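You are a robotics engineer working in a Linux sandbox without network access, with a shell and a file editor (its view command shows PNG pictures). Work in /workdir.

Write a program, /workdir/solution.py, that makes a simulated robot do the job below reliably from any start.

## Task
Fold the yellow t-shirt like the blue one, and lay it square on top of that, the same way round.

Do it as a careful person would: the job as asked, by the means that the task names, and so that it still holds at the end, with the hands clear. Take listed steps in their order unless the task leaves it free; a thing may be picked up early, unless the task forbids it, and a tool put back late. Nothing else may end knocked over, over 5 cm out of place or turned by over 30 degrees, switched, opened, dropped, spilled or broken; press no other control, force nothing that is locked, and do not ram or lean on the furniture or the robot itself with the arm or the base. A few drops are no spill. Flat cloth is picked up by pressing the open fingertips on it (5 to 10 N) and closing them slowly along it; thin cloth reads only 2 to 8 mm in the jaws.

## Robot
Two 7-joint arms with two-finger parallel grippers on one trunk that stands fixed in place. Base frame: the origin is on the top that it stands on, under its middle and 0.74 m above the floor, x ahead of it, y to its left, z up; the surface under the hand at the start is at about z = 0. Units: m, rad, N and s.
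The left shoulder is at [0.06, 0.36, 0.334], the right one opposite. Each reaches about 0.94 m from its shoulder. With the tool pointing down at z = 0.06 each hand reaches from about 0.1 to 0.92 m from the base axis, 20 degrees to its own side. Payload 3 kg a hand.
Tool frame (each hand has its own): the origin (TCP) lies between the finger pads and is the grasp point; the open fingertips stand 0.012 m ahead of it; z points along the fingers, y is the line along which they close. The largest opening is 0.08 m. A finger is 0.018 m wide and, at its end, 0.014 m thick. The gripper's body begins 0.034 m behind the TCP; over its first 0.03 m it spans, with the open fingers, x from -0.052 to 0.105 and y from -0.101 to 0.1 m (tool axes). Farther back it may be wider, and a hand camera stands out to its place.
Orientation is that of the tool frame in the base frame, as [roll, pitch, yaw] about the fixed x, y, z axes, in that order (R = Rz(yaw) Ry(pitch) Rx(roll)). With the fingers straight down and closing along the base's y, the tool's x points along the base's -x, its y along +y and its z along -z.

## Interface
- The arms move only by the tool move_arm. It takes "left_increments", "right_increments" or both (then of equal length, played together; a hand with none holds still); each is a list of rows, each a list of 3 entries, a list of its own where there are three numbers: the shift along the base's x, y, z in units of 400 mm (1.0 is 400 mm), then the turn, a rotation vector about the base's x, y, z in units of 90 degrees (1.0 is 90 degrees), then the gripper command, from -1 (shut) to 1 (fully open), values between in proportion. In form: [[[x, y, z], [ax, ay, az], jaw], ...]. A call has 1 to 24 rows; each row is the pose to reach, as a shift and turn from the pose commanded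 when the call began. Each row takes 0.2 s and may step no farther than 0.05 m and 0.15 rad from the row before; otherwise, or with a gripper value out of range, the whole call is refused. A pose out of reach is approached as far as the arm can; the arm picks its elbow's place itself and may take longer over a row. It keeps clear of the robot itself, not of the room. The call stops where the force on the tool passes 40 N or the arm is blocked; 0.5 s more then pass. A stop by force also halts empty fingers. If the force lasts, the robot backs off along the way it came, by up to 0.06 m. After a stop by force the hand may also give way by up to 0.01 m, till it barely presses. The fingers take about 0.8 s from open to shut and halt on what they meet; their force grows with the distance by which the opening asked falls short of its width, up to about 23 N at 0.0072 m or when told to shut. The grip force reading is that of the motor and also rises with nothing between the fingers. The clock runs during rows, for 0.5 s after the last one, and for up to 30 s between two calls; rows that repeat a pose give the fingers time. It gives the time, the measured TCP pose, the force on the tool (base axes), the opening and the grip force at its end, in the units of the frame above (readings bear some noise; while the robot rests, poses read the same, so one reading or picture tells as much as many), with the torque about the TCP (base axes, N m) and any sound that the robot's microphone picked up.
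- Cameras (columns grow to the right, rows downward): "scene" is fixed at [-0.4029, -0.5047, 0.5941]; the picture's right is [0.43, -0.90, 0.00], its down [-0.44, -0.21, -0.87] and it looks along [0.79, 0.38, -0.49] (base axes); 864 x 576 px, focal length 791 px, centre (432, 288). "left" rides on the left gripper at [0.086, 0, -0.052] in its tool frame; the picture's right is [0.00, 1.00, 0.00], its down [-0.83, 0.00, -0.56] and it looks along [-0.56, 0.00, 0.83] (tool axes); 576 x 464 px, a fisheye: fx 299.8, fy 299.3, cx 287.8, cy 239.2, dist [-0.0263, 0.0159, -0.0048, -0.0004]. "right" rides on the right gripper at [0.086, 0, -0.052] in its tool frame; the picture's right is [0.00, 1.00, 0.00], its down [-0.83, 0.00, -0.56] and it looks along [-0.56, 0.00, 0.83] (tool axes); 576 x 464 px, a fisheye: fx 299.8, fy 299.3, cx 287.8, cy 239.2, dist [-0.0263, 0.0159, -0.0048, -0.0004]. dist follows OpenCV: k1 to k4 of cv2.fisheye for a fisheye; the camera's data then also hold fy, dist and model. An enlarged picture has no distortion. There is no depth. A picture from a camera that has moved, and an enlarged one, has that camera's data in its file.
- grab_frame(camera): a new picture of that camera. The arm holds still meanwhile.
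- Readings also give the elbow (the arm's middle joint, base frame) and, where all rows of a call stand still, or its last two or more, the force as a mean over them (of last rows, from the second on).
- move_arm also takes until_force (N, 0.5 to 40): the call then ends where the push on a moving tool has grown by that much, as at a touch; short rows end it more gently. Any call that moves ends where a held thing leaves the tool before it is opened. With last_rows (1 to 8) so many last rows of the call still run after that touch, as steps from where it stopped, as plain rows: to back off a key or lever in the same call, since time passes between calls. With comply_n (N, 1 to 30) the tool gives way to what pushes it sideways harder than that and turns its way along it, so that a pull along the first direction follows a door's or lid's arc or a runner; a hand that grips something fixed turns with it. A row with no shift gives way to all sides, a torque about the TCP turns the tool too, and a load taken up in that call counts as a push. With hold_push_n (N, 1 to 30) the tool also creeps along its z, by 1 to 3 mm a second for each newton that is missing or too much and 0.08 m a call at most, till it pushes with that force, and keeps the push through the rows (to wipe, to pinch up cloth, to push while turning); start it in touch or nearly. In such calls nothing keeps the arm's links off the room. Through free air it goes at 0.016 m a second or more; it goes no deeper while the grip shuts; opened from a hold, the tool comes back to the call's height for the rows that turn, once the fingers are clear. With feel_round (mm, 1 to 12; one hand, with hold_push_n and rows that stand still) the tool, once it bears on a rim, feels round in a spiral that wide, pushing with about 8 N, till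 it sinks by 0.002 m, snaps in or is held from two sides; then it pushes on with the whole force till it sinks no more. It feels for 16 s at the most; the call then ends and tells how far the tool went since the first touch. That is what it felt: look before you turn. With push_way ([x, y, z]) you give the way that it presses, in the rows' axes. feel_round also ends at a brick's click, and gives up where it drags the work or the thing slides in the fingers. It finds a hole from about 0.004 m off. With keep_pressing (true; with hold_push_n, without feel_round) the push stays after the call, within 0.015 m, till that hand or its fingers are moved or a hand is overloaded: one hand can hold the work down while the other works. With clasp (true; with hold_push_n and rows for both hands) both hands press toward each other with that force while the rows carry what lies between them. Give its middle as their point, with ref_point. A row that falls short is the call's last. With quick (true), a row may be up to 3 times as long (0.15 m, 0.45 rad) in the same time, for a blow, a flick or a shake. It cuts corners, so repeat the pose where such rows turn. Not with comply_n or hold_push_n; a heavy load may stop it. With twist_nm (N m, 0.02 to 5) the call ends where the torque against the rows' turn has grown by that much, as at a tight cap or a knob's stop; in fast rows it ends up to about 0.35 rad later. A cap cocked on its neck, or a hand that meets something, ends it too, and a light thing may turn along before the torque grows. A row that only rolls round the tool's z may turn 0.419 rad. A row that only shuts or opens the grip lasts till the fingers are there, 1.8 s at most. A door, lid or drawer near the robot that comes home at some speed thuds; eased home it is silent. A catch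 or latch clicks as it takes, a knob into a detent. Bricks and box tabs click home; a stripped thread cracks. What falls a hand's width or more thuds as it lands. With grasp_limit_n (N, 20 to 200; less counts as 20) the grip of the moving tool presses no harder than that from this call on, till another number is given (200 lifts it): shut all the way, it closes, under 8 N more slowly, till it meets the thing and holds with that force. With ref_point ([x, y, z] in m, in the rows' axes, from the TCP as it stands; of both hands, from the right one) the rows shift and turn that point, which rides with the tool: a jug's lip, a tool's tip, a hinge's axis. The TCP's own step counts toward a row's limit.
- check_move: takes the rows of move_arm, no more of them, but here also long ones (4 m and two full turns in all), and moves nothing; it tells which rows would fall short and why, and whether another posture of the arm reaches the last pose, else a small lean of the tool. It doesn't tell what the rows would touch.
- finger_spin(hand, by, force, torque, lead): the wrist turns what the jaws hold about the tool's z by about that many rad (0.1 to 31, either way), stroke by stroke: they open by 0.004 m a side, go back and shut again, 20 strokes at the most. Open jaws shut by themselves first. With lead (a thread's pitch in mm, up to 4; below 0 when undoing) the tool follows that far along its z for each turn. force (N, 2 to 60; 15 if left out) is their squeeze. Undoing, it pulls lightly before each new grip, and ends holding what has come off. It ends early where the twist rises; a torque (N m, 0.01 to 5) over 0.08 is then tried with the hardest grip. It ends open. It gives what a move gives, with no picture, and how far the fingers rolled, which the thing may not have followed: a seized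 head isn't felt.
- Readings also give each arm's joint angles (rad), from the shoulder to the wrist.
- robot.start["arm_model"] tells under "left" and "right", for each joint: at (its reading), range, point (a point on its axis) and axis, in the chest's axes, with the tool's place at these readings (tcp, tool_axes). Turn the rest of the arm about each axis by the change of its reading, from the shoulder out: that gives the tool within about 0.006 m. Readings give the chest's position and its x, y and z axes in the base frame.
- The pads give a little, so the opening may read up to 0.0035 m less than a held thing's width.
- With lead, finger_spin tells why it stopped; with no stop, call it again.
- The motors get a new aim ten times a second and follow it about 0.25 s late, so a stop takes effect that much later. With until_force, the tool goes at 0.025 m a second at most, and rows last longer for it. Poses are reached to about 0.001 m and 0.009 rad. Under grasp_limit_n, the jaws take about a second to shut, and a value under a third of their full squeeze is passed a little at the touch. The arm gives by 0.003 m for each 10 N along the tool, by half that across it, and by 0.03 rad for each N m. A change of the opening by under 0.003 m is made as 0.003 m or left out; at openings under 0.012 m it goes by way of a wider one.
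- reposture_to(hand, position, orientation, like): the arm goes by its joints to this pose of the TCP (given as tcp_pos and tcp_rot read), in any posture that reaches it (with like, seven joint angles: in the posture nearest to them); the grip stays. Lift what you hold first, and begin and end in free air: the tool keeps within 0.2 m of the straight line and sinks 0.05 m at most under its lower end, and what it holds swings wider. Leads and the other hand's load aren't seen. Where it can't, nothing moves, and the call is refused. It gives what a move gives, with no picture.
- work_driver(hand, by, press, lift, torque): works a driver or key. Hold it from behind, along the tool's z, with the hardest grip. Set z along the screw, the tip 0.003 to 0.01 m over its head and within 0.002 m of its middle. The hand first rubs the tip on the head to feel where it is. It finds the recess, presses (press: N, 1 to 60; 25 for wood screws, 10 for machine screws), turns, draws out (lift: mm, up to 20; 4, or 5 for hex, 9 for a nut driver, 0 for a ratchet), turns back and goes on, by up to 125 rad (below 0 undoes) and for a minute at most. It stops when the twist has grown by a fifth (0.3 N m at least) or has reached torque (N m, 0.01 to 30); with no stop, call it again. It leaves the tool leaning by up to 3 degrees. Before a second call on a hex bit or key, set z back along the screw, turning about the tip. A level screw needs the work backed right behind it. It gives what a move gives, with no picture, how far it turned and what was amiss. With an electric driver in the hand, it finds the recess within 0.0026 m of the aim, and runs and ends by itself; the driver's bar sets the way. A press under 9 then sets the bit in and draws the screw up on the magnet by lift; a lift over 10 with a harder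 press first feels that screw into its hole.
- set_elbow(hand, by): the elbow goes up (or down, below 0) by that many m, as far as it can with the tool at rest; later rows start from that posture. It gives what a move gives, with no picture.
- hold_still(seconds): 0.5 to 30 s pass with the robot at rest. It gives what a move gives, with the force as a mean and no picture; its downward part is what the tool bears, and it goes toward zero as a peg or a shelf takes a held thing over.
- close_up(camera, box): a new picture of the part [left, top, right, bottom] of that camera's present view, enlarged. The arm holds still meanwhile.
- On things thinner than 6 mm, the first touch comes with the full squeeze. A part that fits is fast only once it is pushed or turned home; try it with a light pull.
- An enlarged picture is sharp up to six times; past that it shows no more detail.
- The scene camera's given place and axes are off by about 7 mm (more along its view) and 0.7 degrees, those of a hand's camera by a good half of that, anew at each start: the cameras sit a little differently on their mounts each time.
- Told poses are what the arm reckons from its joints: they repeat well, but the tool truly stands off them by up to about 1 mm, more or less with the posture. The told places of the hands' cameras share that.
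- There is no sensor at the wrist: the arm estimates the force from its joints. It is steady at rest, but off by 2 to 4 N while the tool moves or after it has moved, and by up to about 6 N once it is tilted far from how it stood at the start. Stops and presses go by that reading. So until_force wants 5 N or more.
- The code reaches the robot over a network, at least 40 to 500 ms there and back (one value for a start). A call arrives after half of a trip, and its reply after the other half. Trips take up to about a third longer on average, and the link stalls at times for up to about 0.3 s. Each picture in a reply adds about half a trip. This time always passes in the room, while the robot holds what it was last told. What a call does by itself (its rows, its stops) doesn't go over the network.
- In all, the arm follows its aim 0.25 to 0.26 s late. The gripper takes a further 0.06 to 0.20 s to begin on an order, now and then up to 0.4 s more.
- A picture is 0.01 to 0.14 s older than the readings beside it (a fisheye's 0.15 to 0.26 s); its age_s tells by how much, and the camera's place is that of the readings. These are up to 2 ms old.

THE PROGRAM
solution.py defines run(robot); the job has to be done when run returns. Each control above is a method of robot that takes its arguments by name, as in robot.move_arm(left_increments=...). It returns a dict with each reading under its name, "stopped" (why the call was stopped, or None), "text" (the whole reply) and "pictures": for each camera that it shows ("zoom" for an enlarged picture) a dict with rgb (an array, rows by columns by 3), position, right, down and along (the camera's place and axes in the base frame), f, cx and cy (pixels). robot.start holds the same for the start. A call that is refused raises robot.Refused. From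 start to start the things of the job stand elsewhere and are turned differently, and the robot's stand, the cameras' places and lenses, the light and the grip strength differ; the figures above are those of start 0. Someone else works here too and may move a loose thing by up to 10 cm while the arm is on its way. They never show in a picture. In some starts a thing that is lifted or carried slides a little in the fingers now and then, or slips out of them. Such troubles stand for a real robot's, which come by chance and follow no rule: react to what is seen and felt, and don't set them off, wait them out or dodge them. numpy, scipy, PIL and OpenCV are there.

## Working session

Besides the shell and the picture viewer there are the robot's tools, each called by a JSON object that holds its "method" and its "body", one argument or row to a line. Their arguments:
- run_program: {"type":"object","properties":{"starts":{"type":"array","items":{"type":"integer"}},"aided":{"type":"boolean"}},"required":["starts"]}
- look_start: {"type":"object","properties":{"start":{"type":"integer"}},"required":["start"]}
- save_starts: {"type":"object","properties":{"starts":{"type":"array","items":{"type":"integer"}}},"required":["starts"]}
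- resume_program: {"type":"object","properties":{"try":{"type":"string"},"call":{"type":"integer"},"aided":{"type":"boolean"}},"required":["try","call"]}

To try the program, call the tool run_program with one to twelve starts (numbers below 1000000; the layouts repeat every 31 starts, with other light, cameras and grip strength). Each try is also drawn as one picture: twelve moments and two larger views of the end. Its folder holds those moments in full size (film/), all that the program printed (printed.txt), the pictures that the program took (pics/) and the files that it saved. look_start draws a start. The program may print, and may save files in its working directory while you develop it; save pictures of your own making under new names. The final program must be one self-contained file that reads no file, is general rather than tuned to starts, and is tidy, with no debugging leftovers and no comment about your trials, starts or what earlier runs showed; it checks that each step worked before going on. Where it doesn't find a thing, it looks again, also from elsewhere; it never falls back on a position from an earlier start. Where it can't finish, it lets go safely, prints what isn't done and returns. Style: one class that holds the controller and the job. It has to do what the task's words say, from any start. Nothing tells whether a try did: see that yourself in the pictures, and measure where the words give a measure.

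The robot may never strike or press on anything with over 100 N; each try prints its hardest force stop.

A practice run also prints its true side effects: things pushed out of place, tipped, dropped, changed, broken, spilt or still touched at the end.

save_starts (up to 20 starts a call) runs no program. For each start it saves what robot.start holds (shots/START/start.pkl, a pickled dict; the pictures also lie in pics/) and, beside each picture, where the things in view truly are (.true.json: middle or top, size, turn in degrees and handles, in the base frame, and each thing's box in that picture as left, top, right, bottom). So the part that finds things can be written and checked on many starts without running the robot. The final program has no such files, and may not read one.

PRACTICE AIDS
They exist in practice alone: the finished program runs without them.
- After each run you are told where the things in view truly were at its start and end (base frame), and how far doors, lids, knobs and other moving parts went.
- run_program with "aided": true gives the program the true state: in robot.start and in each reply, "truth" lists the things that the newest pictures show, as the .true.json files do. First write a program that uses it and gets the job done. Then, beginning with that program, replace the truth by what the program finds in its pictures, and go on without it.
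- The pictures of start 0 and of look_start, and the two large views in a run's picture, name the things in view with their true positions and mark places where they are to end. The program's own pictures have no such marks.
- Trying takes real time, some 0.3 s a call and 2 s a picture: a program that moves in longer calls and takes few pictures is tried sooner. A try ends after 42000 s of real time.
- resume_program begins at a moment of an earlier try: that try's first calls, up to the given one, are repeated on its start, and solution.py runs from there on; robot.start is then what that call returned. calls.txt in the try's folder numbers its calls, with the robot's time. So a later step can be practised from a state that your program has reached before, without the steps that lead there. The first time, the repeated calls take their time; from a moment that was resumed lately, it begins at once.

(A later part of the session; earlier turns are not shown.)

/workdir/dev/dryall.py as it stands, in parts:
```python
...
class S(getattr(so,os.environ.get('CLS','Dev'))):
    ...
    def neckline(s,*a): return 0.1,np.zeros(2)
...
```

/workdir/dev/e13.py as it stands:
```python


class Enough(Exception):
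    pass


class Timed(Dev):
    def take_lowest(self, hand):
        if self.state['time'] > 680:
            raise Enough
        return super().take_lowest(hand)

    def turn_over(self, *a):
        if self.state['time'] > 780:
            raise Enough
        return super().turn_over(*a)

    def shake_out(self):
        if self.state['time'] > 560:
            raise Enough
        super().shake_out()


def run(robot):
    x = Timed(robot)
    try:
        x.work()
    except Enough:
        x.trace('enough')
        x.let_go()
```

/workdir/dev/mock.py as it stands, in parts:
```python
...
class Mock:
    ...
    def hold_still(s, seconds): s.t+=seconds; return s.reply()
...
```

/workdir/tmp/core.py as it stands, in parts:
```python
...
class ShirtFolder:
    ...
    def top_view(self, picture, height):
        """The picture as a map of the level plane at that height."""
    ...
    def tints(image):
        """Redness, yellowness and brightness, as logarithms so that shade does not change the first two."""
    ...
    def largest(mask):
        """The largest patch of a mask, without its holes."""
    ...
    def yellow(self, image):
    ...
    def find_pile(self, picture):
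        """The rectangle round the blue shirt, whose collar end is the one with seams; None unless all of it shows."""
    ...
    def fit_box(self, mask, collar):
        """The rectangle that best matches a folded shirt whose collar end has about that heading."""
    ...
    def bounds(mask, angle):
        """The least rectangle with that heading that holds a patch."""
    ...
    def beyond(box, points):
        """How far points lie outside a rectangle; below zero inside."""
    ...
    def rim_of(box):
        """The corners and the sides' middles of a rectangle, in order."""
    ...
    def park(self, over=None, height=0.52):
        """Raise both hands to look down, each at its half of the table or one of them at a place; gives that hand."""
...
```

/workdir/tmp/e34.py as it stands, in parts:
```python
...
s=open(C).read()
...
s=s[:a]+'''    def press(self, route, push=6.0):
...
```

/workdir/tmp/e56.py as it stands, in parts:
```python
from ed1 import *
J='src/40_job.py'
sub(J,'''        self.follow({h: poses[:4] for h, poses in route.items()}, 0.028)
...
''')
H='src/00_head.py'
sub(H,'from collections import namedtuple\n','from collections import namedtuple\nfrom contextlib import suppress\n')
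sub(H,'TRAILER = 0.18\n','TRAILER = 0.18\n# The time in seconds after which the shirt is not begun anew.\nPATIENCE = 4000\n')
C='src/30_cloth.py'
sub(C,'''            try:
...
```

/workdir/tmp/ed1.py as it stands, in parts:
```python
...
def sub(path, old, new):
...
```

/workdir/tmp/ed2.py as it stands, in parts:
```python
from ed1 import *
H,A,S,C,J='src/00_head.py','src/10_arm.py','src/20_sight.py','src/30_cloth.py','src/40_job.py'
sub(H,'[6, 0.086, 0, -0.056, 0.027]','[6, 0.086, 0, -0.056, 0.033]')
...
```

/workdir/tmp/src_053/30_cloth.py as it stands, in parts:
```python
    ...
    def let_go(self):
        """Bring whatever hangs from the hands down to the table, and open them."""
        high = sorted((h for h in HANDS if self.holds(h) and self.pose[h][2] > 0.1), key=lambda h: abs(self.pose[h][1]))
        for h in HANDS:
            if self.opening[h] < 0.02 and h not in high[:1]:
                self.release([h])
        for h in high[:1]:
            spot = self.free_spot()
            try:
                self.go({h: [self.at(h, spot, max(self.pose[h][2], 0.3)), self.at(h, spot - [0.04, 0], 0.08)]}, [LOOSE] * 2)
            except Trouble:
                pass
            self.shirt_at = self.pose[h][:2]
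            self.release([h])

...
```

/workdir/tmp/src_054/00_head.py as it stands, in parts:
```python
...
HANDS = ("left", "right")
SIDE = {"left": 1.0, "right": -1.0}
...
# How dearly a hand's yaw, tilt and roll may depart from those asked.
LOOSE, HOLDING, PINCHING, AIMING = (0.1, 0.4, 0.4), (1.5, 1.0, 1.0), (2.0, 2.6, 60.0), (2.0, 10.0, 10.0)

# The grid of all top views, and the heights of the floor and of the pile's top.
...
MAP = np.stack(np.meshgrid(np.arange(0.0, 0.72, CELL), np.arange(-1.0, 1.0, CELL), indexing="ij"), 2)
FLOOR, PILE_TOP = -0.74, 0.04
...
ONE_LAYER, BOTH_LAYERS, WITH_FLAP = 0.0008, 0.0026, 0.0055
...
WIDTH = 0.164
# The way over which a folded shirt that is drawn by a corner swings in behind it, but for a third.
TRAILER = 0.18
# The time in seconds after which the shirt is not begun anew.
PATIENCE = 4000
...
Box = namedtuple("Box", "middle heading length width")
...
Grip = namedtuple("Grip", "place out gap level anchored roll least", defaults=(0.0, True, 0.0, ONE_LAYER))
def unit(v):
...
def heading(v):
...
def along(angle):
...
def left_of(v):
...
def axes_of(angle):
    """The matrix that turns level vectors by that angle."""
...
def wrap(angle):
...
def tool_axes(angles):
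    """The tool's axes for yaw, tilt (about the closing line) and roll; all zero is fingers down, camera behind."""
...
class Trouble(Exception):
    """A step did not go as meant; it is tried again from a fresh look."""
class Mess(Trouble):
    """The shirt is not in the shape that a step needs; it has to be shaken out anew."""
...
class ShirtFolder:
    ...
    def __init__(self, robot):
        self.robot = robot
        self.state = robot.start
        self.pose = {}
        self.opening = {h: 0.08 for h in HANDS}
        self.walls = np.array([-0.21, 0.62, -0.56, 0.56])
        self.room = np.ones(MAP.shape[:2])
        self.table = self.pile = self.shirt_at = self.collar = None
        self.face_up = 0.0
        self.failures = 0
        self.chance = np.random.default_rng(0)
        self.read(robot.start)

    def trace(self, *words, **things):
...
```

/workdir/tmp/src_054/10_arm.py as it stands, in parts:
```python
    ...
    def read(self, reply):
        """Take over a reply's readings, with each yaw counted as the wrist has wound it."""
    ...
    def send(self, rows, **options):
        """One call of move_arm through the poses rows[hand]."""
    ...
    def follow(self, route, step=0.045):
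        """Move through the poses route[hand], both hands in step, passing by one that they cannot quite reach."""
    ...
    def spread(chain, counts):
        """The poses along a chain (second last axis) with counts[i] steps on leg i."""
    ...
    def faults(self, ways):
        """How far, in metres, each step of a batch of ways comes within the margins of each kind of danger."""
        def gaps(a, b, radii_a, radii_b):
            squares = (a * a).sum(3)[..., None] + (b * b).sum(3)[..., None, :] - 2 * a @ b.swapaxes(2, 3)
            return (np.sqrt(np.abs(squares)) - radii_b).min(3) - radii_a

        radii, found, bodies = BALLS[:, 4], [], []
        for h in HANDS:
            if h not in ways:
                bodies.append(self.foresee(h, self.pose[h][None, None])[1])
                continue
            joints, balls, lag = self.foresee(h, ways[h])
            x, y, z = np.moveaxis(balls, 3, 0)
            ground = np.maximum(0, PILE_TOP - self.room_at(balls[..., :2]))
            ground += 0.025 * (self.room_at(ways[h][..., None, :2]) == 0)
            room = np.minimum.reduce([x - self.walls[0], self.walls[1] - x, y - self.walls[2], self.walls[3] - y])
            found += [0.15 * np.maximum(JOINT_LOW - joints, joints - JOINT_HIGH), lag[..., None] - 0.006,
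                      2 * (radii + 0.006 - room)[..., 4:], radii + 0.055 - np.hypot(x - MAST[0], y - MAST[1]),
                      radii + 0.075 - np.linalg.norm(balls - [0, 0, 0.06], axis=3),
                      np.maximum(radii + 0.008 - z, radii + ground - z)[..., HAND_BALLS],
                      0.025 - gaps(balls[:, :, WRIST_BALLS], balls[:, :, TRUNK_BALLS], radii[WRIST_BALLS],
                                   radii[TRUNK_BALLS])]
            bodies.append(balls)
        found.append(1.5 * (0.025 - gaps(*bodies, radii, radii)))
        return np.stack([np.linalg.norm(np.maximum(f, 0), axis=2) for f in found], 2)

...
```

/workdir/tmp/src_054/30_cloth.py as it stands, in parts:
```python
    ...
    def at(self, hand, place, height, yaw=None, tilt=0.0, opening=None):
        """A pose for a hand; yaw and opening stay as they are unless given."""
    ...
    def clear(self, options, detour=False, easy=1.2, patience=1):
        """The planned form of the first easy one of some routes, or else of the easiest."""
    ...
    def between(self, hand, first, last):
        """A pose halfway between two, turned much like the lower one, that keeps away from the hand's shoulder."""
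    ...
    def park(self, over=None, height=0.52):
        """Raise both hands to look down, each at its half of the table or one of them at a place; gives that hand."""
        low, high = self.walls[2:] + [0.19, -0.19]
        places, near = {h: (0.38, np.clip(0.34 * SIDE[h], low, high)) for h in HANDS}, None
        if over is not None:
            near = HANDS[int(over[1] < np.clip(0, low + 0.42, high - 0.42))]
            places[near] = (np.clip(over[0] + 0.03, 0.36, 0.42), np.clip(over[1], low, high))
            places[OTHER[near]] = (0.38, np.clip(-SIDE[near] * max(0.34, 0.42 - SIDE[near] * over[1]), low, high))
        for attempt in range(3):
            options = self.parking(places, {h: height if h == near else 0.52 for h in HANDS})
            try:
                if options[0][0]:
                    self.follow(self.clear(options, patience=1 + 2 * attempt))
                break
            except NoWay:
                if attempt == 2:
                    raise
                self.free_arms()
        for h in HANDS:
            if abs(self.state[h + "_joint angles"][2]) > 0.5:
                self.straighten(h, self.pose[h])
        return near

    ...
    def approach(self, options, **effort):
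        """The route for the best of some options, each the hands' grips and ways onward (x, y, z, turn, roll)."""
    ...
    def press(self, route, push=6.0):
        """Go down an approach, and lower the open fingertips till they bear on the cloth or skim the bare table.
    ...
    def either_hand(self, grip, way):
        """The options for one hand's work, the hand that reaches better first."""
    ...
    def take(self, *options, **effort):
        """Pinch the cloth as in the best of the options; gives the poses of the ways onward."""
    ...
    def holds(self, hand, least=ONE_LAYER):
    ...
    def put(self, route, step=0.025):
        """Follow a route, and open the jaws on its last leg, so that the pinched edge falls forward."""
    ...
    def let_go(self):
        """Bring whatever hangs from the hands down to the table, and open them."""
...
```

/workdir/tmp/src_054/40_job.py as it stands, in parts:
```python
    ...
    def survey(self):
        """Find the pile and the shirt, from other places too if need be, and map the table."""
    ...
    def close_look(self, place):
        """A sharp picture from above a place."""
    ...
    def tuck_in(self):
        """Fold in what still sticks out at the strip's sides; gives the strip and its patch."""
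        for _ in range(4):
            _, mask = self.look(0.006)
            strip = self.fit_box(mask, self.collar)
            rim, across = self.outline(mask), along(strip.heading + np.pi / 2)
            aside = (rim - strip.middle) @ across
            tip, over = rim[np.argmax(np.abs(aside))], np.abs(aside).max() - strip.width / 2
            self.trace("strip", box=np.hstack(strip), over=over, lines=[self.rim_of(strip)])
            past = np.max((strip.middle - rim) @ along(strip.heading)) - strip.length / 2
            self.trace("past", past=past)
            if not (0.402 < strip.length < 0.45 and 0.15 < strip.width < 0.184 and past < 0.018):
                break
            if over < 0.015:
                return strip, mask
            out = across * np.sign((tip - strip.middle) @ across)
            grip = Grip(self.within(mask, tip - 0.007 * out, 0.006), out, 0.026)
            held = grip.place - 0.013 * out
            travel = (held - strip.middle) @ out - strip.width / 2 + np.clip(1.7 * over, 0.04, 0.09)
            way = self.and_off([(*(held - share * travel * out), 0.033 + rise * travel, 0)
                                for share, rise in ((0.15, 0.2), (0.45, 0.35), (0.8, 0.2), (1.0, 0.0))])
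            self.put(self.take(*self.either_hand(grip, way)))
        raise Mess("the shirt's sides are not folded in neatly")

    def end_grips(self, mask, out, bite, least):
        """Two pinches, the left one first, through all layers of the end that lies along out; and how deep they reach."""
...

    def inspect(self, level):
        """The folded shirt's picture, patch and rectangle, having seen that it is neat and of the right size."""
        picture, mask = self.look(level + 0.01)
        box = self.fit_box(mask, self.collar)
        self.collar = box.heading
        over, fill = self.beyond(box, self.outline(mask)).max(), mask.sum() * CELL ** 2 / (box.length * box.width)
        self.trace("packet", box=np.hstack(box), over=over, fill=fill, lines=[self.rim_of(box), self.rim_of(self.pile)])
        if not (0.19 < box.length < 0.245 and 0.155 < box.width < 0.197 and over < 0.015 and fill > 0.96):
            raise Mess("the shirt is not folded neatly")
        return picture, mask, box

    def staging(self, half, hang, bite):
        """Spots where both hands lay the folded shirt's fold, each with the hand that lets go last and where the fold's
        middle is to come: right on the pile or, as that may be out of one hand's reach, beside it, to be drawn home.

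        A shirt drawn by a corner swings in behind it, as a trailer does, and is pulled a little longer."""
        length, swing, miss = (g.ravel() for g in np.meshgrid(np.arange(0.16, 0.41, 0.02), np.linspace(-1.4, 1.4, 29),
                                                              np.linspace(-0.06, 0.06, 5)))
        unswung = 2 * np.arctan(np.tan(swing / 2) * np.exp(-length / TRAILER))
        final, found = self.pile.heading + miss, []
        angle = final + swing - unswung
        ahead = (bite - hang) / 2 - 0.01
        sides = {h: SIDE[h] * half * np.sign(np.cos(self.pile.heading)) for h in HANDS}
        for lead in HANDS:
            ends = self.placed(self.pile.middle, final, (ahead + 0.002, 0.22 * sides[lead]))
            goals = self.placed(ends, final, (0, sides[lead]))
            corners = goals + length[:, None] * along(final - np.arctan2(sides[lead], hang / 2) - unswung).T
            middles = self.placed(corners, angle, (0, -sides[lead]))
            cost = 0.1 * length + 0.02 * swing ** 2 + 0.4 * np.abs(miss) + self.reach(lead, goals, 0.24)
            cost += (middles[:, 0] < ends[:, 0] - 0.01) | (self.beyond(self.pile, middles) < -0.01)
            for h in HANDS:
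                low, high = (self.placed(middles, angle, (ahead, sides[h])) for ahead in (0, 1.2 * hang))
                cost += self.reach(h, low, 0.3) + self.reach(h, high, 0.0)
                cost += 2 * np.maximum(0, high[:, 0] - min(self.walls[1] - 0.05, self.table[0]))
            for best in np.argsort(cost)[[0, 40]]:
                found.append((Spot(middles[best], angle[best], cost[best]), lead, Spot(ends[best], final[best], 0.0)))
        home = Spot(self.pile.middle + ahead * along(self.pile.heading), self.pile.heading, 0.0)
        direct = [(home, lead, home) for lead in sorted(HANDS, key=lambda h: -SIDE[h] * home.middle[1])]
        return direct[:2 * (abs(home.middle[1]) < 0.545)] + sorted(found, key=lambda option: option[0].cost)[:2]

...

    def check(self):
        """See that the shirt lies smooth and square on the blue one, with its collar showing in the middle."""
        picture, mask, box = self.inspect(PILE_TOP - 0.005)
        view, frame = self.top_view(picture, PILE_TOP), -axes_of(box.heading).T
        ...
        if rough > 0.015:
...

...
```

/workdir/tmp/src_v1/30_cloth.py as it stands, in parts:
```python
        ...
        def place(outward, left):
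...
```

```bash
cd /workdir && cat > tmp/ed57.py <<'EOF'
from ed1 import *
H, A, C, J = 'src/00_head.py', 'src/10_arm.py', 'src/30_cloth.py', 'src/40_job.py'
sub(H, '''# The way over which a folded shirt that is drawn by a corner swings in behind it, but for a third.
TRAILER = 0.18
''', '')
sub(H, '''LOOSE, HOLDING, PINCHING, AIMING = (0.1, 0.4, 0.4), (1.5, 1.0, 1.0), (2.0, 2.6, 60.0), (2.0, 10.0, 10.0)
''', '''LOOSE, HOLDING, AIMING = (0.1, 0.4, 0.4), (1.5, 1.0, 1.0), (2.0, 10.0, 10.0)
PINCHING, PUSHING = (2.0, 2.6, 60.0), (30.0, 8.0, 60.0)
''')
sub(H, "self.table = self.pile = self.shirt_at = self.collar = None", "self.table = self.pile = self.pile_home = self.shirt_at = self.collar = None")
sub(A, "found.append(1.5 * (0.025 - gaps(*bodies, radii, radii)))", "found.append(1.5 * ((0.025 if len(ways) == 2 else 0.047) - gaps(*bodies, radii, radii)))")
sub(C, '''            except NoWay:
                if attempt == 2:''', '''            except Trouble:
                if attempt == 2:''')
sub(J, "0.15 < strip.width < 0.184", "0.146 < strip.width < 0.184")
between(J, "    def staging(self", "    def check(self)", '''    def draw_pile_near(self):
        """Slide a pile whose fold faces the robot out, under pressing fingertips, till both hands reach that fold."""
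        for _ in range(4):
            self.pile = self.find_pile(self.close_look(self.pile.middle)) or self.pile
            (x, y), side = self.pile.middle, np.sign(self.pile.middle[1] - self.shirt_at[1])
            goal = (max(x, min(0.385, self.table[0] - 0.2)), side * min(max(side * y, side * self.shirt_at[1] + 0.32), 0.43))
            shift = goal - self.pile.middle
            if np.cos(self.pile.heading) < 0 or np.linalg.norm(shift) < 0.035:
                return
            if self.pile_home is None:
                self.pile_home = self.pile.middle
            way = np.array([(*goal, PILE_TOP + up, 0) for up in (0.013, 0.06)])
            options = [self.either_hand(Grip(self.pile.middle, out, 0.07, PILE_TOP - 0.003), way)
                       for out in (unit(shift), left_of(unit(shift)))]
            route = self.approach([option for pair in zip(*options) for option in pair])
            self.press(route, 12.0)
            hand, = route
            end = np.r_[goal, self.pose[hand][2:]]
            self.follow({hand: end[None]}, 0.01)
            self.trace("state", "drawn", shift=shift)
            self.follow({hand: route[hand][4:]})
            self.survey()
        raise Trouble("the pile does not slide into reach")

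    def carrying(self, grips, start, hang, bite):
        """The hands' ways that lift the folded shirt by its fold, turn it while it hangs and trail it onto the pile."""
        out, ahead = grips["left"].out, along(self.pile.heading)
        turn = wrap(self.pile.heading - heading(out))
        end = self.pile.middle + ((bite - hang) / 2 - 0.01) * ahead
        stations = [(*(end + outward * hang * ahead), PILE_TOP + 0.034 + up * hang, turn, roll)
                    for outward, up, roll in ((1.2, 1.15, 0), (1.17, 0.96, 0), (0.79, 0.82, 0), (0.38, 0.5, -0.16),
                                              (0.11, 0.14, -0.4), (0, 0, -0.4))]
        x, y, z = stations[0][:3]
        middle = np.array([(*start, 0.1, 0, 0), (*start, z, 0, 0),
                           (max(0.36, (start[0] + x) / 2), (start[1] + y) / 2, z + 0.01, 0.6 * turn, 0), *stations,
                           (*(end - 0.05 * ahead), PILE_TOP + 0.064, turn, -0.4)])
        across = np.column_stack([along(heading(out) + np.pi / 2 + middle[:, 3]).T, np.zeros((len(middle), 3))])
        return {h: middle + (grip.place - start) @ left_of(out) * across for h, grip in grips.items()}

    def stack(self):
        """Lift the folded shirt by its fold, with both hands, and lay it on the pile with its collar up."""
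        self.survey()
        if self.beyond(self.pile, self.shirt_at) < 0:
            return
        self.draw_pile_near()
        _, mask, box = self.inspect(0.0)
        out, bite = -along(box.heading), 0.03 + 0.009 * self.failures
        pair, inner = self.end_grips(mask, out, bite, WITH_FLAP)
        start = box.middle + (inner - box.middle @ out) * out + [0.005, 0]
        hang = inner - np.percentile(MAP[mask] @ out, 0.1)
        grips = dict(zip(HANDS, pair[::int(np.sign(np.cos(self.pile.heading)))]))
        self.trace("carry", hang=hang, gaps=np.array([g.gap for g in pair]), points=[g.place for g in pair])
        route = self.take((grips, self.carrying(grips, start, hang, bite)), patience=8)
        self.trace("folding", pile=np.hstack(self.pile), end=np.array([route[h][8, 3:6] for h in HANDS]).ravel())
        ahead = along(self.pile.heading)
        for poses in route.values():
            poses[7:, :2] += 0.02 * (0.39 - tool_axes(poses[8, 3:6])[:2, 2] @ ahead) * ahead
        self.follow({h: poses[:4] for h, poses in route.items()}, 0.028)
        self.read(self.robot.hold_still(seconds=1.5))
        self.trace("film")
        if not all(self.holds(h) for h in HANDS):
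            raise Mess("the folded shirt slipped from the fingers")
        self.shirt_at, self.collar = self.pile.middle, self.pile.heading
        self.put({h: poses[4:] for h, poses in route.items()}, 0.02)

''')
between(J, "    def check(self)", None, '''    def check(self, slack=0.0):
        """See that the shirt lies smooth and square on the blue one, with its collar showing in the middle."""
        picture, mask, box = self.inspect(PILE_TOP - 0.005, slack)
        view, frame = self.top_view(picture, PILE_TOP), -axes_of(box.heading).T
        tips = box.middle + np.percentile((MAP[mask] - box.middle) @ frame[0], 0.1) * frame[0]
        front, offset = self.neckline(picture, tips - 0.016 * frame[0], frame, PILE_TOP + 0.014, (-1.25, 1.25), 20)
        shading = np.hypot(*np.gradient(cv2.GaussianBlur(self.tints(view)[2], (0, 0), 2)))
        rough = shading[ndimage.binary_erosion(mask, iterations=8) & ((MAP - tips) @ frame[0] > 0.075)].mean()
        blue = ndimage.binary_opening(self.blue(view), iterations=1) & (self.beyond(self.pile, MAP) < 0.05)
        size, outer = self.bounds(mask, box.heading), self.bounds(mask, self.pile.heading)
        bare = self.beyond(outer, MAP[blue]).max(initial=0)
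        miss = np.max(np.abs((outer.middle - self.pile.middle) @ axes_of(outer.heading))
                      + np.abs(np.subtract(outer[2:], self.pile[2:])) / 2)
        turn = wrap(box.heading - self.pile.heading)
        self.trace("square", shift=(self.pile.middle - outer.middle) @ axes_of(outer.heading), lines=[self.rim_of(outer), self.rim_of(self.pile)])
        self.trace("check", front=front, offset=offset, bare=bare, rough=rough * 10, miss=miss, turn=turn, size=np.array(size[2:]))
        if not slack and (front < 0.31 or abs(offset[1]) > 0.016):
            raise Mess("the collar does not show in the middle")
        if size.length < 0.21 - slack or size.width > 0.21 + slack:
            raise Mess("the shirt is not of the blue one's size")
        if rough > 0.015 + slack:
            raise Mess("the shirt does not lie smooth")
        if bare > 0.017 + slack or miss > 0.023 + slack or abs(turn) > 0.17:
            raise Mess("the shirt does not lie square on the pile")

    def push_pile(self, shift):
        """Push the whole pile along one of its axes, with the open fingertips against the foot of its lowest shirt."""
        way, distance = unit(shift), np.linalg.norm(shift)
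        start = self.pile.middle - (np.abs(way @ axes_of(self.pile.heading)) @ self.pile[2:] / 2 + 0.015) * way
        stations = ((-0.04, 0.1), (-0.035, 0.0185), (distance, 0.0185), (distance - 0.03, 0.024), (distance - 0.04, 0.12))
        self.room = np.maximum(self.beyond(self.pile, MAP - shift), 0)
        routes = [({h: [self.at(h, start + ahead * way, z, heading(-way), 0.3, 0.08) for ahead, z in stations]},
                   [LOOSE, HOLDING, PUSHING, PUSHING, AIMING, HOLDING])
                  for h in sorted(HANDS, key=lambda h: -SIDE[h] * start[1])]
        (hand, poses), = self.clear(routes, True, 3.0, 2).items()
        self.trace("push", hand=hand, shift=shift, poses=np.round(poses[:, :6], 2).tolist())
        self.follow({hand: poses[:2]})
        if self.send({hand: self.spread(poses[1:3], [8])}, until_force=8)["stopped"]:
            raise Trouble("something stands under a hand")
        self.send({hand: self.spread(poses[2:4], [20])}, until_force=20)
        self.trace("state", "pushed")
        self.follow({hand: poses[4:] + np.r_[self.pose[hand][:2] - poses[3, :2], np.zeros(5)]}, 0.02)

    def pile_outline(self, expected):
        """The rectangle round the pile and what lies on it, looked for at a place."""
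        view = self.top_view(self.close_look(expected), PILE_TOP + 0.005)
        self.trace("view", view=view)
        near = np.linalg.norm(MAP - expected, axis=2) < 0.3
        mask = self.largest(ndimage.binary_closing(self.yellow(view) | self.blue(view), iterations=2) & near)
        if not mask.any():
            raise Trouble("the pile is not to be seen")
        return self.fit_box(mask, self.pile.heading)

    def return_pile(self):
        """Push a pile that has been slid out back to its place; gives whether it had to be moved."""
        if self.pile_home is None:
            return False
        before = self.pile_outline(self.pile.middle)
        for _ in range(5):
            rest = self.pile_home - self.pile.middle
            if np.linalg.norm(rest) < 0.028:
                return True
            legs = [axis * (axis @ rest) for axis in axes_of(self.pile.heading).T if abs(axis @ rest) > 0.018]
            shift = max(legs, key=lambda leg: leg[0])
            self.push_pile(shift)
            now = self.pile_outline(before.middle + shift)
            self.shirt_at = self.pile.middle + now.middle - before.middle
            self.collar = self.pile.heading + now.heading - before.heading
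            self.pile, before = Box(self.shirt_at, self.collar, *self.pile[2:]), now
            self.trace("moved", pile=np.hstack(self.pile), home=self.pile_home, lines=[self.rim_of(now), self.rim_of(self.pile)])
        raise Trouble("the pile does not go back to its place")

    def finish(self):
        """Leave the pile in its place, with the shirt still neat on it."""
        if self.return_pile():
            self.check(0.003)

    # ------------------------------------------------------------------ the job

    def work(self):
        """Go through the steps; one that fails is tried again, and a shirt out of shape is begun anew."""
        steps = (self.shake_out, self.open_out, self.fold_side, self.fold_in_half, self.stack, self.check, self.finish)
        done = 0
        while done < len(steps):
            try:
                steps[done]()
                done, self.failures = done + 1, 0
            except (Trouble, self.robot.Refused) as trouble:
                print(f"Step {steps[done].__name__} has failed: {trouble}.")
                self.trace("state", "TROUBLE", steps[done].__name__, trouble)
                self.let_go()
                self.failures += 1
                if isinstance(trouble, Mess) or self.failures > 3:
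                    if self.state["time"] > PATIENCE:
                        return self.give_up()
                    done = self.failures = 0
        print("Done: the yellow shirt lies folded on the blue one.")

    def give_up(self):
        """Put the pile back, raise the open hands clear of everything, and say what is left undone."""
        for step in (self.return_pile, self.park):
            with suppress(Trouble, self.robot.Refused):
                step()
        print("Not done: the yellow shirt does not lie neatly folded on the blue one.")
''')
sub(J, "def inspect(self, level):", "def inspect(self, level, slack=0.0):")
sub(J, "if not (0.19 < box.length < 0.245 and 0.155 < box.width < 0.197 and over < 0.015 and fill > 0.96):",
 "if not (0.19 < box.length < 0.245 and 0.155 < box.width < 0.197 + slack and over < 0.015 + slack and fill > 0.96):")
EOF
PYTHONPATH=tmp python tmp/ed57.py && dev/build.sh dev/e13.py && cat dev/dryall.py; ls dev; cat dev/mock.py 2>/dev/null | head -120
```

```text
"""kinematic dry run of the late stages on every layout with synthetic masks"""
import sys, os, time; sys.path[:0]=['/workdir/dev','/workdir']
import numpy as np, cv2
import solution as so; from mock import Mock
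from solution import *
def poly(c):
    m=np.zeros(MAP.shape[:2],np.uint8); cv2.fillPoly(m,[np.round(((np.array(c)-MAP[0,0])/CELL)[:,::-1]).astype(np.int32)],1); return m>0
class S(getattr(so,os.environ.get('CLS','Dev'))):
    def peek(s,t): pass
    def shot(s,*a,**k): pass
    def look(s,height=0):
        s.park(MAP[s.mask].mean(0)); s.shirt_at=MAP[s.mask].mean(0); s.view=None; return None,s.mask
    def end_shift(s,*a): return np.zeros(2)
    def neckline(s,*a): return 0.1,np.zeros(2)
    def blue_shows(s,side):
        s.park(s.pile.middle + axes_of(s.pile.heading) @ [0, side * 0.33], 0.3); return 1
    def follow(s,route,step=0.045):
        for p in route.values():
            low=p[p[:,2]<0.12]
            if len(low): s.tilt=max(getattr(s,'tilt',0),np.abs(low[:,4:6]).max())
        super().follow(route,step)
    def plan(s,*a,**k):
        s.cost,r=super().plan(*a,**k); return s.cost,r
    def clear(s,options,*a,**k):
        s.seen=[]
        try: r=super().clear(options,*a,**k)
        except NoWay: s.noway+=1; raise
        c,w=min(q for q in s.seen if q[1]<.02); s.note+=f' {c:.1f}'; s.worst=max(s.worst,w); s.top=max(getattr(s,'top',0),c); return r
    def trace(s,*w,**k):
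        if w[0]=='plan': s.seen.append((k['cost'],k['worst']))
        if w[0]=='film': return
        if w[0]=='folding': s.note+=f" end {np.round(k['end'],1).tolist()} c {[round(float(c),1) for c,_ in s.seen]}"
        if w[0]=='stages': s.note+=f" st{np.round(k['best'],2).tolist()}"
        k.pop('view',None); super().trace(*w,**k)
only=os.environ.get('ONLY','')
for n in map(int,sys.argv[1:]):
    d=f'/workdir/tmp/dry_start{n}'; os.makedirs(d,exist_ok=True); os.chdir(d)
    if os.path.exists('log.txt'): os.remove('log.txt')
    x=S(Mock(n)); x.noway=x.worst=0; x.note=''; x.survey()
    neck=int(os.environ.get('NECK',1)); (mid,ang,c)=x.side_spot(neck); c-=x.side_spot(-neck).cost; line=f'{n:2d} neck {neck} dc {c:.3f} spot {mid.round(2)} {ang:.2f}'
    if c>0.02: continue
    out=along(ang); down=-neck*left_of(out); fr=np.array([down,out]); collar=mid-0.233*down+0.088*out
    flat=np.array([(0.425,-.088),(0.425,.15),*x.far_sleeve(.15,0,1),(0.028,-.088)])
    x.mask=poly(collar+flat@fr)&(MAP[...,0]<x.table[0]+.015)
    def step(name,f):
        global line
        x.noway=x.worst=x.tilt=x.top=0; x.note=''; t=time.time()
        if only and name not in only: return True
        try: f(); ok=''
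        except Trouble as e: ok=' FAIL '+str(e)
        line+=f" | {name}{x.note} cost {x.top:.1f} worst {x.worst*1e3:.0f} tilt {x.tilt:.2f} noway {x.noway} {time.time()-t:.0f}s{ok}" if (ok or x.noway or x.worst>.009 or x.tilt>.55 or name in ('half','stack')) else ''
        x.opening={h:.04 for h in HANDS}; x.read(x.robot.reply())
        return not ok
    step('side',x.fold_side)
    x.collar=heading(-down)
    x.mask=poly(collar+np.array([(0.42,-.083),(0.42,.08),(.028,.083),*COLLAR,(.028,-.088)])@fr)
    step('half',x.fold_in_half)
    x.mask=poly(x.rim_of(Box(x.shirt_at,x.collar,.207,.172))); line+=f' at {x.shirt_at.round(2)}'
    step('stack',x.stack)

    print(line,flush=True)
aims.py
base.py
build.sh
carry.py
corners.py
crop.py
devbase.py
direct.py
dry.py
dryall.py
dryall.sh
dryearly.py
e1.py
e10.py
e11.py
e12.py
e13.py
e14.py
e15.py
e16.py
e17.py
e18.py
e2.py
e3.py
e4.py
e5.py
e6.py
e7.py
e8.py
e9.py
endpile.py
first.py
fits.py
flaps.py
held.py
kin.py
laymap.py
lg.sh
lies.py
lieview.py
m.py
middraw.py
mock.py
mont.py
necks.py
necktest.py
neckview.py
oncheck.py
onpile.py
pileerr.py
presses.py
res.py
seq.py
side.py
slant.py
slants.py
slantview.py
spikes.py
spikes2.py
spots.py
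stage.py
synth.py
synth2.py
tips.py
turns.py
vis.py
z.py
"""offline stand-in for the robot: kinematics only"""
import sys, pickle; sys.path.insert(0,'/workdir/dev')
import numpy as np, kin
from scipy.spatial.transform import Rotation as Rot
class Mock:
    class Refused(Exception): pass
    def __init__(s, start):
        s.n = start
        s.start = pickle.load(open(f'/workdir/shots/{start}/start.pkl','rb'))
        s.q = {h: np.array(s.start[h+'_joint angles'])[None] for h in ('left','right')}; s.t = 0; s.hist=[]
    def reply(s):
        r = dict(stopped=None, time=s.t, text='')
        for h, sd in (('left',1),('right',-1)):
            _,_,t,R = kin.fk(s.q[h], sd)
            r[h+'_tcp_pos']=t[0].tolist(); r[h+'_tcp_rot']=Rot.from_matrix(R[0]).as_euler('xyz').tolist(); r[h+'_joint angles']=s.q[h][0].tolist()
            r[h+'_width']=0.006; r[h+'_ft_force']=[0,0,max(0,(0.018-t[0][2])*3000)]; r[h+'_grip_force']=20
        return r
    def move_arm(s, **kw):
        for h, sd in (('left',1),('right',-1)):
            rows = kw.get(h+'_increments')
            if not rows: continue
            _,_,t,R = kin.fk(s.q[h], sd); last=(np.zeros(3),Rot.identity())
            for sh, tu, j in rows:
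                sh=np.array(sh)*.4; tu=Rot.from_rotvec(np.array(tu)*np.pi/2)
                assert np.linalg.norm(sh-last[0])<=(.15 if kw.get('quick') else .05) and (tu*last[1].inv()).magnitude()<=(.45 if kw.get('quick') else .15), 'step'
                last=(sh,tu)
                p=t[0]+sh
                if kw.get('until_force'): p[2]=max(p[2],0.014)
                s.q[h]=kin.ik(s.q[h],sd,p,tu.as_matrix()@R[0])
            n=len(rows)
        s.t += .2*n+.7
        return s.reply()
    def reposture_to(s, hand, position, orientation, like):
        s.q[hand]=kin.ik(np.array(like,float), 1 if hand=='left' else -1, np.array(position), Rot.from_euler('xyz',orientation).as_matrix(), it=20); s.t+=2
        return s.reply()
    def hold_still(s, seconds): s.t+=seconds; return s.reply()
    def grab_frame(s, camera):
        import glob, vis
        p = vis.load(f'/workdir/surv/{s.n}/{camera}.png')
        return dict(pictures={camera: p}, time=s.t, truth=s.truth)
    def close_up(s, camera, box):
        r = s.grab_frame(camera); r['pictures']['zoom'] = r['pictures'][camera]; return r
    truth = [dict(name='yellow', own_corners=[[.25,-.6,0],[.48,-.55,0],[.48,-.2,0],[.1,-.3,0]], neck=[.3,-.18,0], top_z=0.01)]
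```

```bash
cd /workdir && cat > tmp/ed57b.py <<'EOF'
from ed1 import *
J = 'src/40_job.py'
between(J, "    def return_pile(self)", "    # ------------------------------------------------------------------ the job", '''    def return_pile(self):
        """Push a pile that has been slid out back to its place."""
        seen = self.pile_outline(self.pile.middle)
        offset, skew = np.clip(self.pile.middle - seen.middle, -0.015, 0.015), self.pile.heading - seen.heading
        for _ in range(5):
            self.pile = self.pile._replace(middle=seen.middle + offset, heading=seen.heading + skew)
            self.trace("moved", pile=np.hstack(self.pile), home=self.pile_home, lines=[self.rim_of(seen), self.rim_of(self.pile)])
            rest = self.pile_home - self.pile.middle
            if np.linalg.norm(rest) < 0.028 + 0.004 * self.failures:
                return
            legs = [axis * (axis @ rest) for axis in axes_of(self.pile.heading).T if abs(axis @ rest) > 0.018]
            shift = max(legs, key=lambda leg: leg[0])
            self.push_pile(shift)
            seen = self.pile_outline(seen.middle + shift)
        raise Trouble("the pile does not go back to its place")

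    def finish(self):
        """Leave the pile in its place, with the shirt still neat on it."""
        if self.pile_home is not None:
            self.return_pile()
            self.shirt_at, self.collar = self.pile[:2]
            self.check(0.003)

''')
between(J, "    def give_up(self)", None, '''    def give_up(self):
        """Put the pile back, raise the open hands clear of everything, and say what is left undone."""
        print("Not done: the yellow shirt does not lie neatly folded on the blue one.")
        try:
            if self.pile_home is not None:
                self.return_pile()
            self.park()
        except (Trouble, self.robot.Refused) as trouble:
            print(f"Nor is all put back: {trouble}.")
''')
D='dev/dryall.py'
sub(D, "    def end_shift(s,*a)", '''    moved=None
    def survey(s):
        at=s.shirt_at; super().survey()
        if hasattr(s,'mask'): s.shirt_at=at
        if s.moved is not None: s.room=np.maximum(s.beyond(s.pile,MAP),0)
    def find_pile(s,p):
        r=super().find_pile(p); return r._replace(middle=s.moved) if r and s.moved is not None else r
    def pile_outline(s,e): s.park(e); return s.pile._replace(middle=e)
    def check(s,*a): s.park(s.pile.middle)
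    def end_shift(s,*a)''')
sub(D, "        if w[0]=='film': return\n", "        if w[0]=='film': return\n        if w[-1]=='drawn': s.moved=s.pile.middle+k['shift']; s.note+=f\" drawn {k['shift'].round(2)}\"\n        if w[0]=='push': s.note+=f\" push {k['hand'][0]} {k['shift'].round(2)} {k['poses'][2][3:]} {k['poses'][3][3:]}\"\n")
sub(D, "    step('stack',x.stack)\n", "    step('stack',x.stack); step('check',x.check); step('finish',x.finish)\n")
sub(D, "name in ('half','stack')", "name in ('half','stack','finish')")
EOF
PYTHONPATH=tmp python tmp/ed57b.py && dev/build.sh dev/e13.py && time dev/dryall.sh dryall 0 10 11 12 20 28 6 13 14 19 26
```

```text
 0 neck 1 dc 0.004 spot [0.26 0.02] -0.00 | half 0.1 8.8 0.0 cost 8.8 worst 7 tilt 0.62 noway 0 14s at [0.35 0.14] | stack 0.4 0.2 30.1 32.2 0.6 drawn [0.16 0.17] 31.6 0.2 0.0 7.1 0.0 7.8 end [-1.6, -0.2, 0.0, 1.9, -0.5, 0.1] c [7.8] cost 32.2 worst 19 tilt 0.57 noway 2 26s | finish 0.0 0.1 push r [ 0.01 -0.16] [1.65, 0.3, 0.0] [1.65, 0.3, 0.0] 0.1 1.1 push r [-0.17 -0.01] [0.08, 0.18, -0.0] [0.08, 0.3, -0.0] 0.0 cost 1.1 worst 2 tilt 0.33 noway 0 1s
 6 neck 1 dc -0.057 spot [0.26 0.34] -0.05 | half 0.1 4.3 0.0 cost 4.3 worst 2 tilt 0.64 noway 0 2s at [0.34 0.13] | stack 0.1 0.0 0.1 drawn [ 0.18 -0.04] 0.1 0.0 0.0 15.8 end [1.6, 0.4, -0.1, 2.2, -0.4, -0.1] c [15.8] cost 15.8 worst 5 tilt 1.04 noway 0 52s | finish 0.0 0.1 push r [-0.08  0.11] [-0.96, 0.3, -0.0] [-0.96, 0.3, 0.0] 0.1 0.1 push r [-0.1  -0.07] [0.61, 0.3, 0.0] [0.61, 0.3, 0.0] 0.0 cost 0.1 worst 1 tilt 0.30 noway 0 0s
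10 neck 1 dc 0.002 spot [0.27 0.02] -0.00 | half 0.2 7.1 0.0 cost 7.1 worst 3 tilt 0.66 noway 0 20s at [0.36 0.1 ] | stack 28.2 0.2 0.0 6.1 1.9 drawn [0.23 0.16] 3.2 0.5 0.0 7.3 end [-1.6, -0.2, 0.2, 1.7, -0.5, -0.3] c [7.3] cost 28.2 worst 19 tilt 1.03 noway 1 26s | finish 0.0 0.2 push r [ 0.01 -0.15] [1.6, 0.3, -0.0] [1.6, 0.3, 0.0] 0.1 0.5 push r [-0.23 -0.01] [0.03, 0.23, -0.0] [0.03, 0.3, -0.0] 0.0 cost 0.5 worst 1 tilt 0.32 noway 0 2s
11 neck 1 dc 0.002 spot [0.26 0.03] -0.00 | half 0.1 9.2 0.0 cost 9.2 worst 8 tilt 0.62 noway 0 16s at [0.35 0.15] | stack 2.2 0.0 1.8 drawn [0.09 0.03] 0.0 0.0 0.0 8.0 end [-2.2, -0.2, 0.4, 1.1, -0.1, 0.4] c [8.0] cost 8.0 worst 4 tilt 0.57 noway 0 7s | check 3.7 cost 3.7 worst 9 tilt 0.00 noway 0 1s | finish 0.0 0.1 push r [-0.04 -0.06] [1.03, 0.3, 0.0] [1.03, 0.3, 0.0] 0.0 0.1 push r [-0.05  0.03] [-0.54, 0.3, 0.0] [-0.54, 0.3, 0.0] 0.0 cost 0.1 worst 0 tilt 0.30 noway 0 1s
12 neck 1 dc 0.002 spot [0.27 0.02] -0.00 | half 0.1 8.2 0.0 cost 8.2 worst 7 tilt 0.61 noway 0 10s at [0.36 0.13] | stack 1.8 0.0 0.4 drawn [0.07 0.08] 0.0 0.0 0.0 8.8 end [-1.2, -0.5, 0.1, 2.3, -0.3, -0.2] c [8.8] cost 8.8 worst 9 tilt 0.52 noway 0 10s | finish 0.0 0.1 push l [ 0.02 -0.02] [-1.02, -0.3, 0.0] [-1.02, -0.3, 0.0] 0.1 0.1 push r [-0.08 -0.05] [0.55, 0.3, 0.0] [0.55, 0.3, 0.0] 0.0 cost 0.1 worst 0 tilt 0.30 noway 0 2s
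13 neck 1 dc -0.024 spot [0.24 0.28] -0.25 | half 0.1 10.6 0.0 cost 10.6 worst 5 tilt 0.86 noway 0 2s at [0.28 0.1 ] | stack 0.1 0.0 0.1 drawn [ 0.08 -0.  ] 0.1 0.0 0.0 8.2 end [-1.8, -0.2, 0.4, 1.4, 0.3, 0.2] c [8.2] cost 8.2 worst 4 tilt 0.90 noway 0 20s | finish 0.0 0.1 push r [-0.08  0.01] [-0.13, 0.3, 0.0] [-0.13, 0.3, 0.0] 0.0 cost 0.1 worst 0 tilt 0.30 noway 0 1s
14 neck 1 dc -0.035 spot [0.26 0.33] -0.05 | half 0.1 8.4 0.0 cost 8.4 worst 6 tilt 0.75 noway 0 2s at [0.33 0.09] | stack 0.1 0.0 0.1 drawn [0.1 0. ] 0.1 0.0 0.0 7.2 end [-1.4, 0.3, 0.6, 1.8, -0.1, 0.3] c [7.2] cost 7.2 worst 6 tilt 0.65 noway 0 4s | finish 0.0 0.1 push r [-0.1  -0.02] [0.16, 0.28, -0.0] [0.16, 0.3, -0.0] 0.0 cost 0.1 worst 0 tilt 0.30 noway 0 1s
19 neck 1 dc -0.064 spot [0.21 0.36] -0.00 | half 0.1 4.8 0.0 cost 4.8 worst 2 tilt 0.63 noway 0 2s at [0.3  0.13] | stack 0.1 0.0 0.3 drawn [ 0.19 -0.04] 0.1 0.0 0.0 9.1 end [-1.2, -0.1, 0.3, 2.1, -0.4, 0.0] c [9.1] cost 9.1 worst 9 tilt 0.62 noway 0 29s | finish 0.0 0.1 push r [-0.05  0.11] [-1.12, 0.3, -0.0] [-1.12, 0.3, 0.0] 0.1 0.1 push r [-0.14 -0.07] [0.45, 0.3, 0.0] [0.45, 0.3, 0.0] 0.0 cost 0.1 worst 1 tilt 0.30 noway 0 0s
20 neck 1 dc -0.000 spot [0.27 0.06] -0.00 | half 0.1 5.4 0.0 cost 5.4 worst 7 tilt 0.42 noway 0 4s at [0.36 0.1 ] | stack 1.8 0.0 2.0 drawn [0.13 0.07] 0.0 0.0 0.0 8.8 end [-1.3, -0.3, 0.2, 1.9, -0.3, -0.4] c [8.8] cost 8.8 worst 9 tilt 0.47 noway 0 11s FAIL a hand fell short of its way | finish 0.0 1.6 push r [ 0.01 -0.03] [1.88, 0.32, 0.0] [1.88, 0.3, -0.0] 0.1 0.2 push r [-0.14 -0.04] [0.31, 0.26, -0.0] [0.31, 0.3, -0.0] 0.0 cost 1.6 worst 4 tilt 0.63 noway 0 1s
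26 neck 1 dc -0.022 spot [0.26 0.05] -0.00 | half 0.1 10.4 0.0 cost 10.4 worst 7 tilt 0.93 noway 0 24s at [0.35 0.17] | stack 0.1 0.1 drawn [0.07 0.  ] 0.1 0.0 0.0 7.4 end [-1.3, 0.1, 0.0, 1.9, -0.5, -0.1] c [7.4] cost 7.4 worst 5 tilt 0.78 noway 0 5s | finish 0.0 0.2 push r [-0.01  0.02] [-1.27, 0.3, -0.0] [-1.27, 0.3, 0.0] 0.0 0.1 push r [-0.06 -0.02] [0.3, 0.3, 0.0] [0.3, 0.3, 0.0] 0.0 cost 0.2 worst 2 tilt 0.30 noway 0 1s
28 neck 1 dc 0.003 spot [0.27 0.02] -0.00 | half 0.1 7.4 0.0 cost 7.4 worst 7 tilt 0.65 noway 0 10s at [0.36 0.13] | stack 16.1 0.1 0.5 drawn [0.1  0.11] 0.0 0.0 0.0 6.5 end [-1.8, -0.2, 0.2, 1.4, -0.4, 0.1] c [6.5] cost 16.1 worst 15 tilt 0.62 noway 0 23s | finish 0.0 0.1 push r [-0.03 -0.13] [1.34, 0.3, -0.0] [1.34, 0.3, -0.0] 0.0 0.1 push r [-0.07  0.02] [-0.23, 0.3, 0.0] [-0.23, 0.3, 0.0] 0.0 cost 0.1 worst 1 tilt 0.33 noway 0 0s
real	3m8.021s
user	5m56.984s
sys	0m9.898s
```

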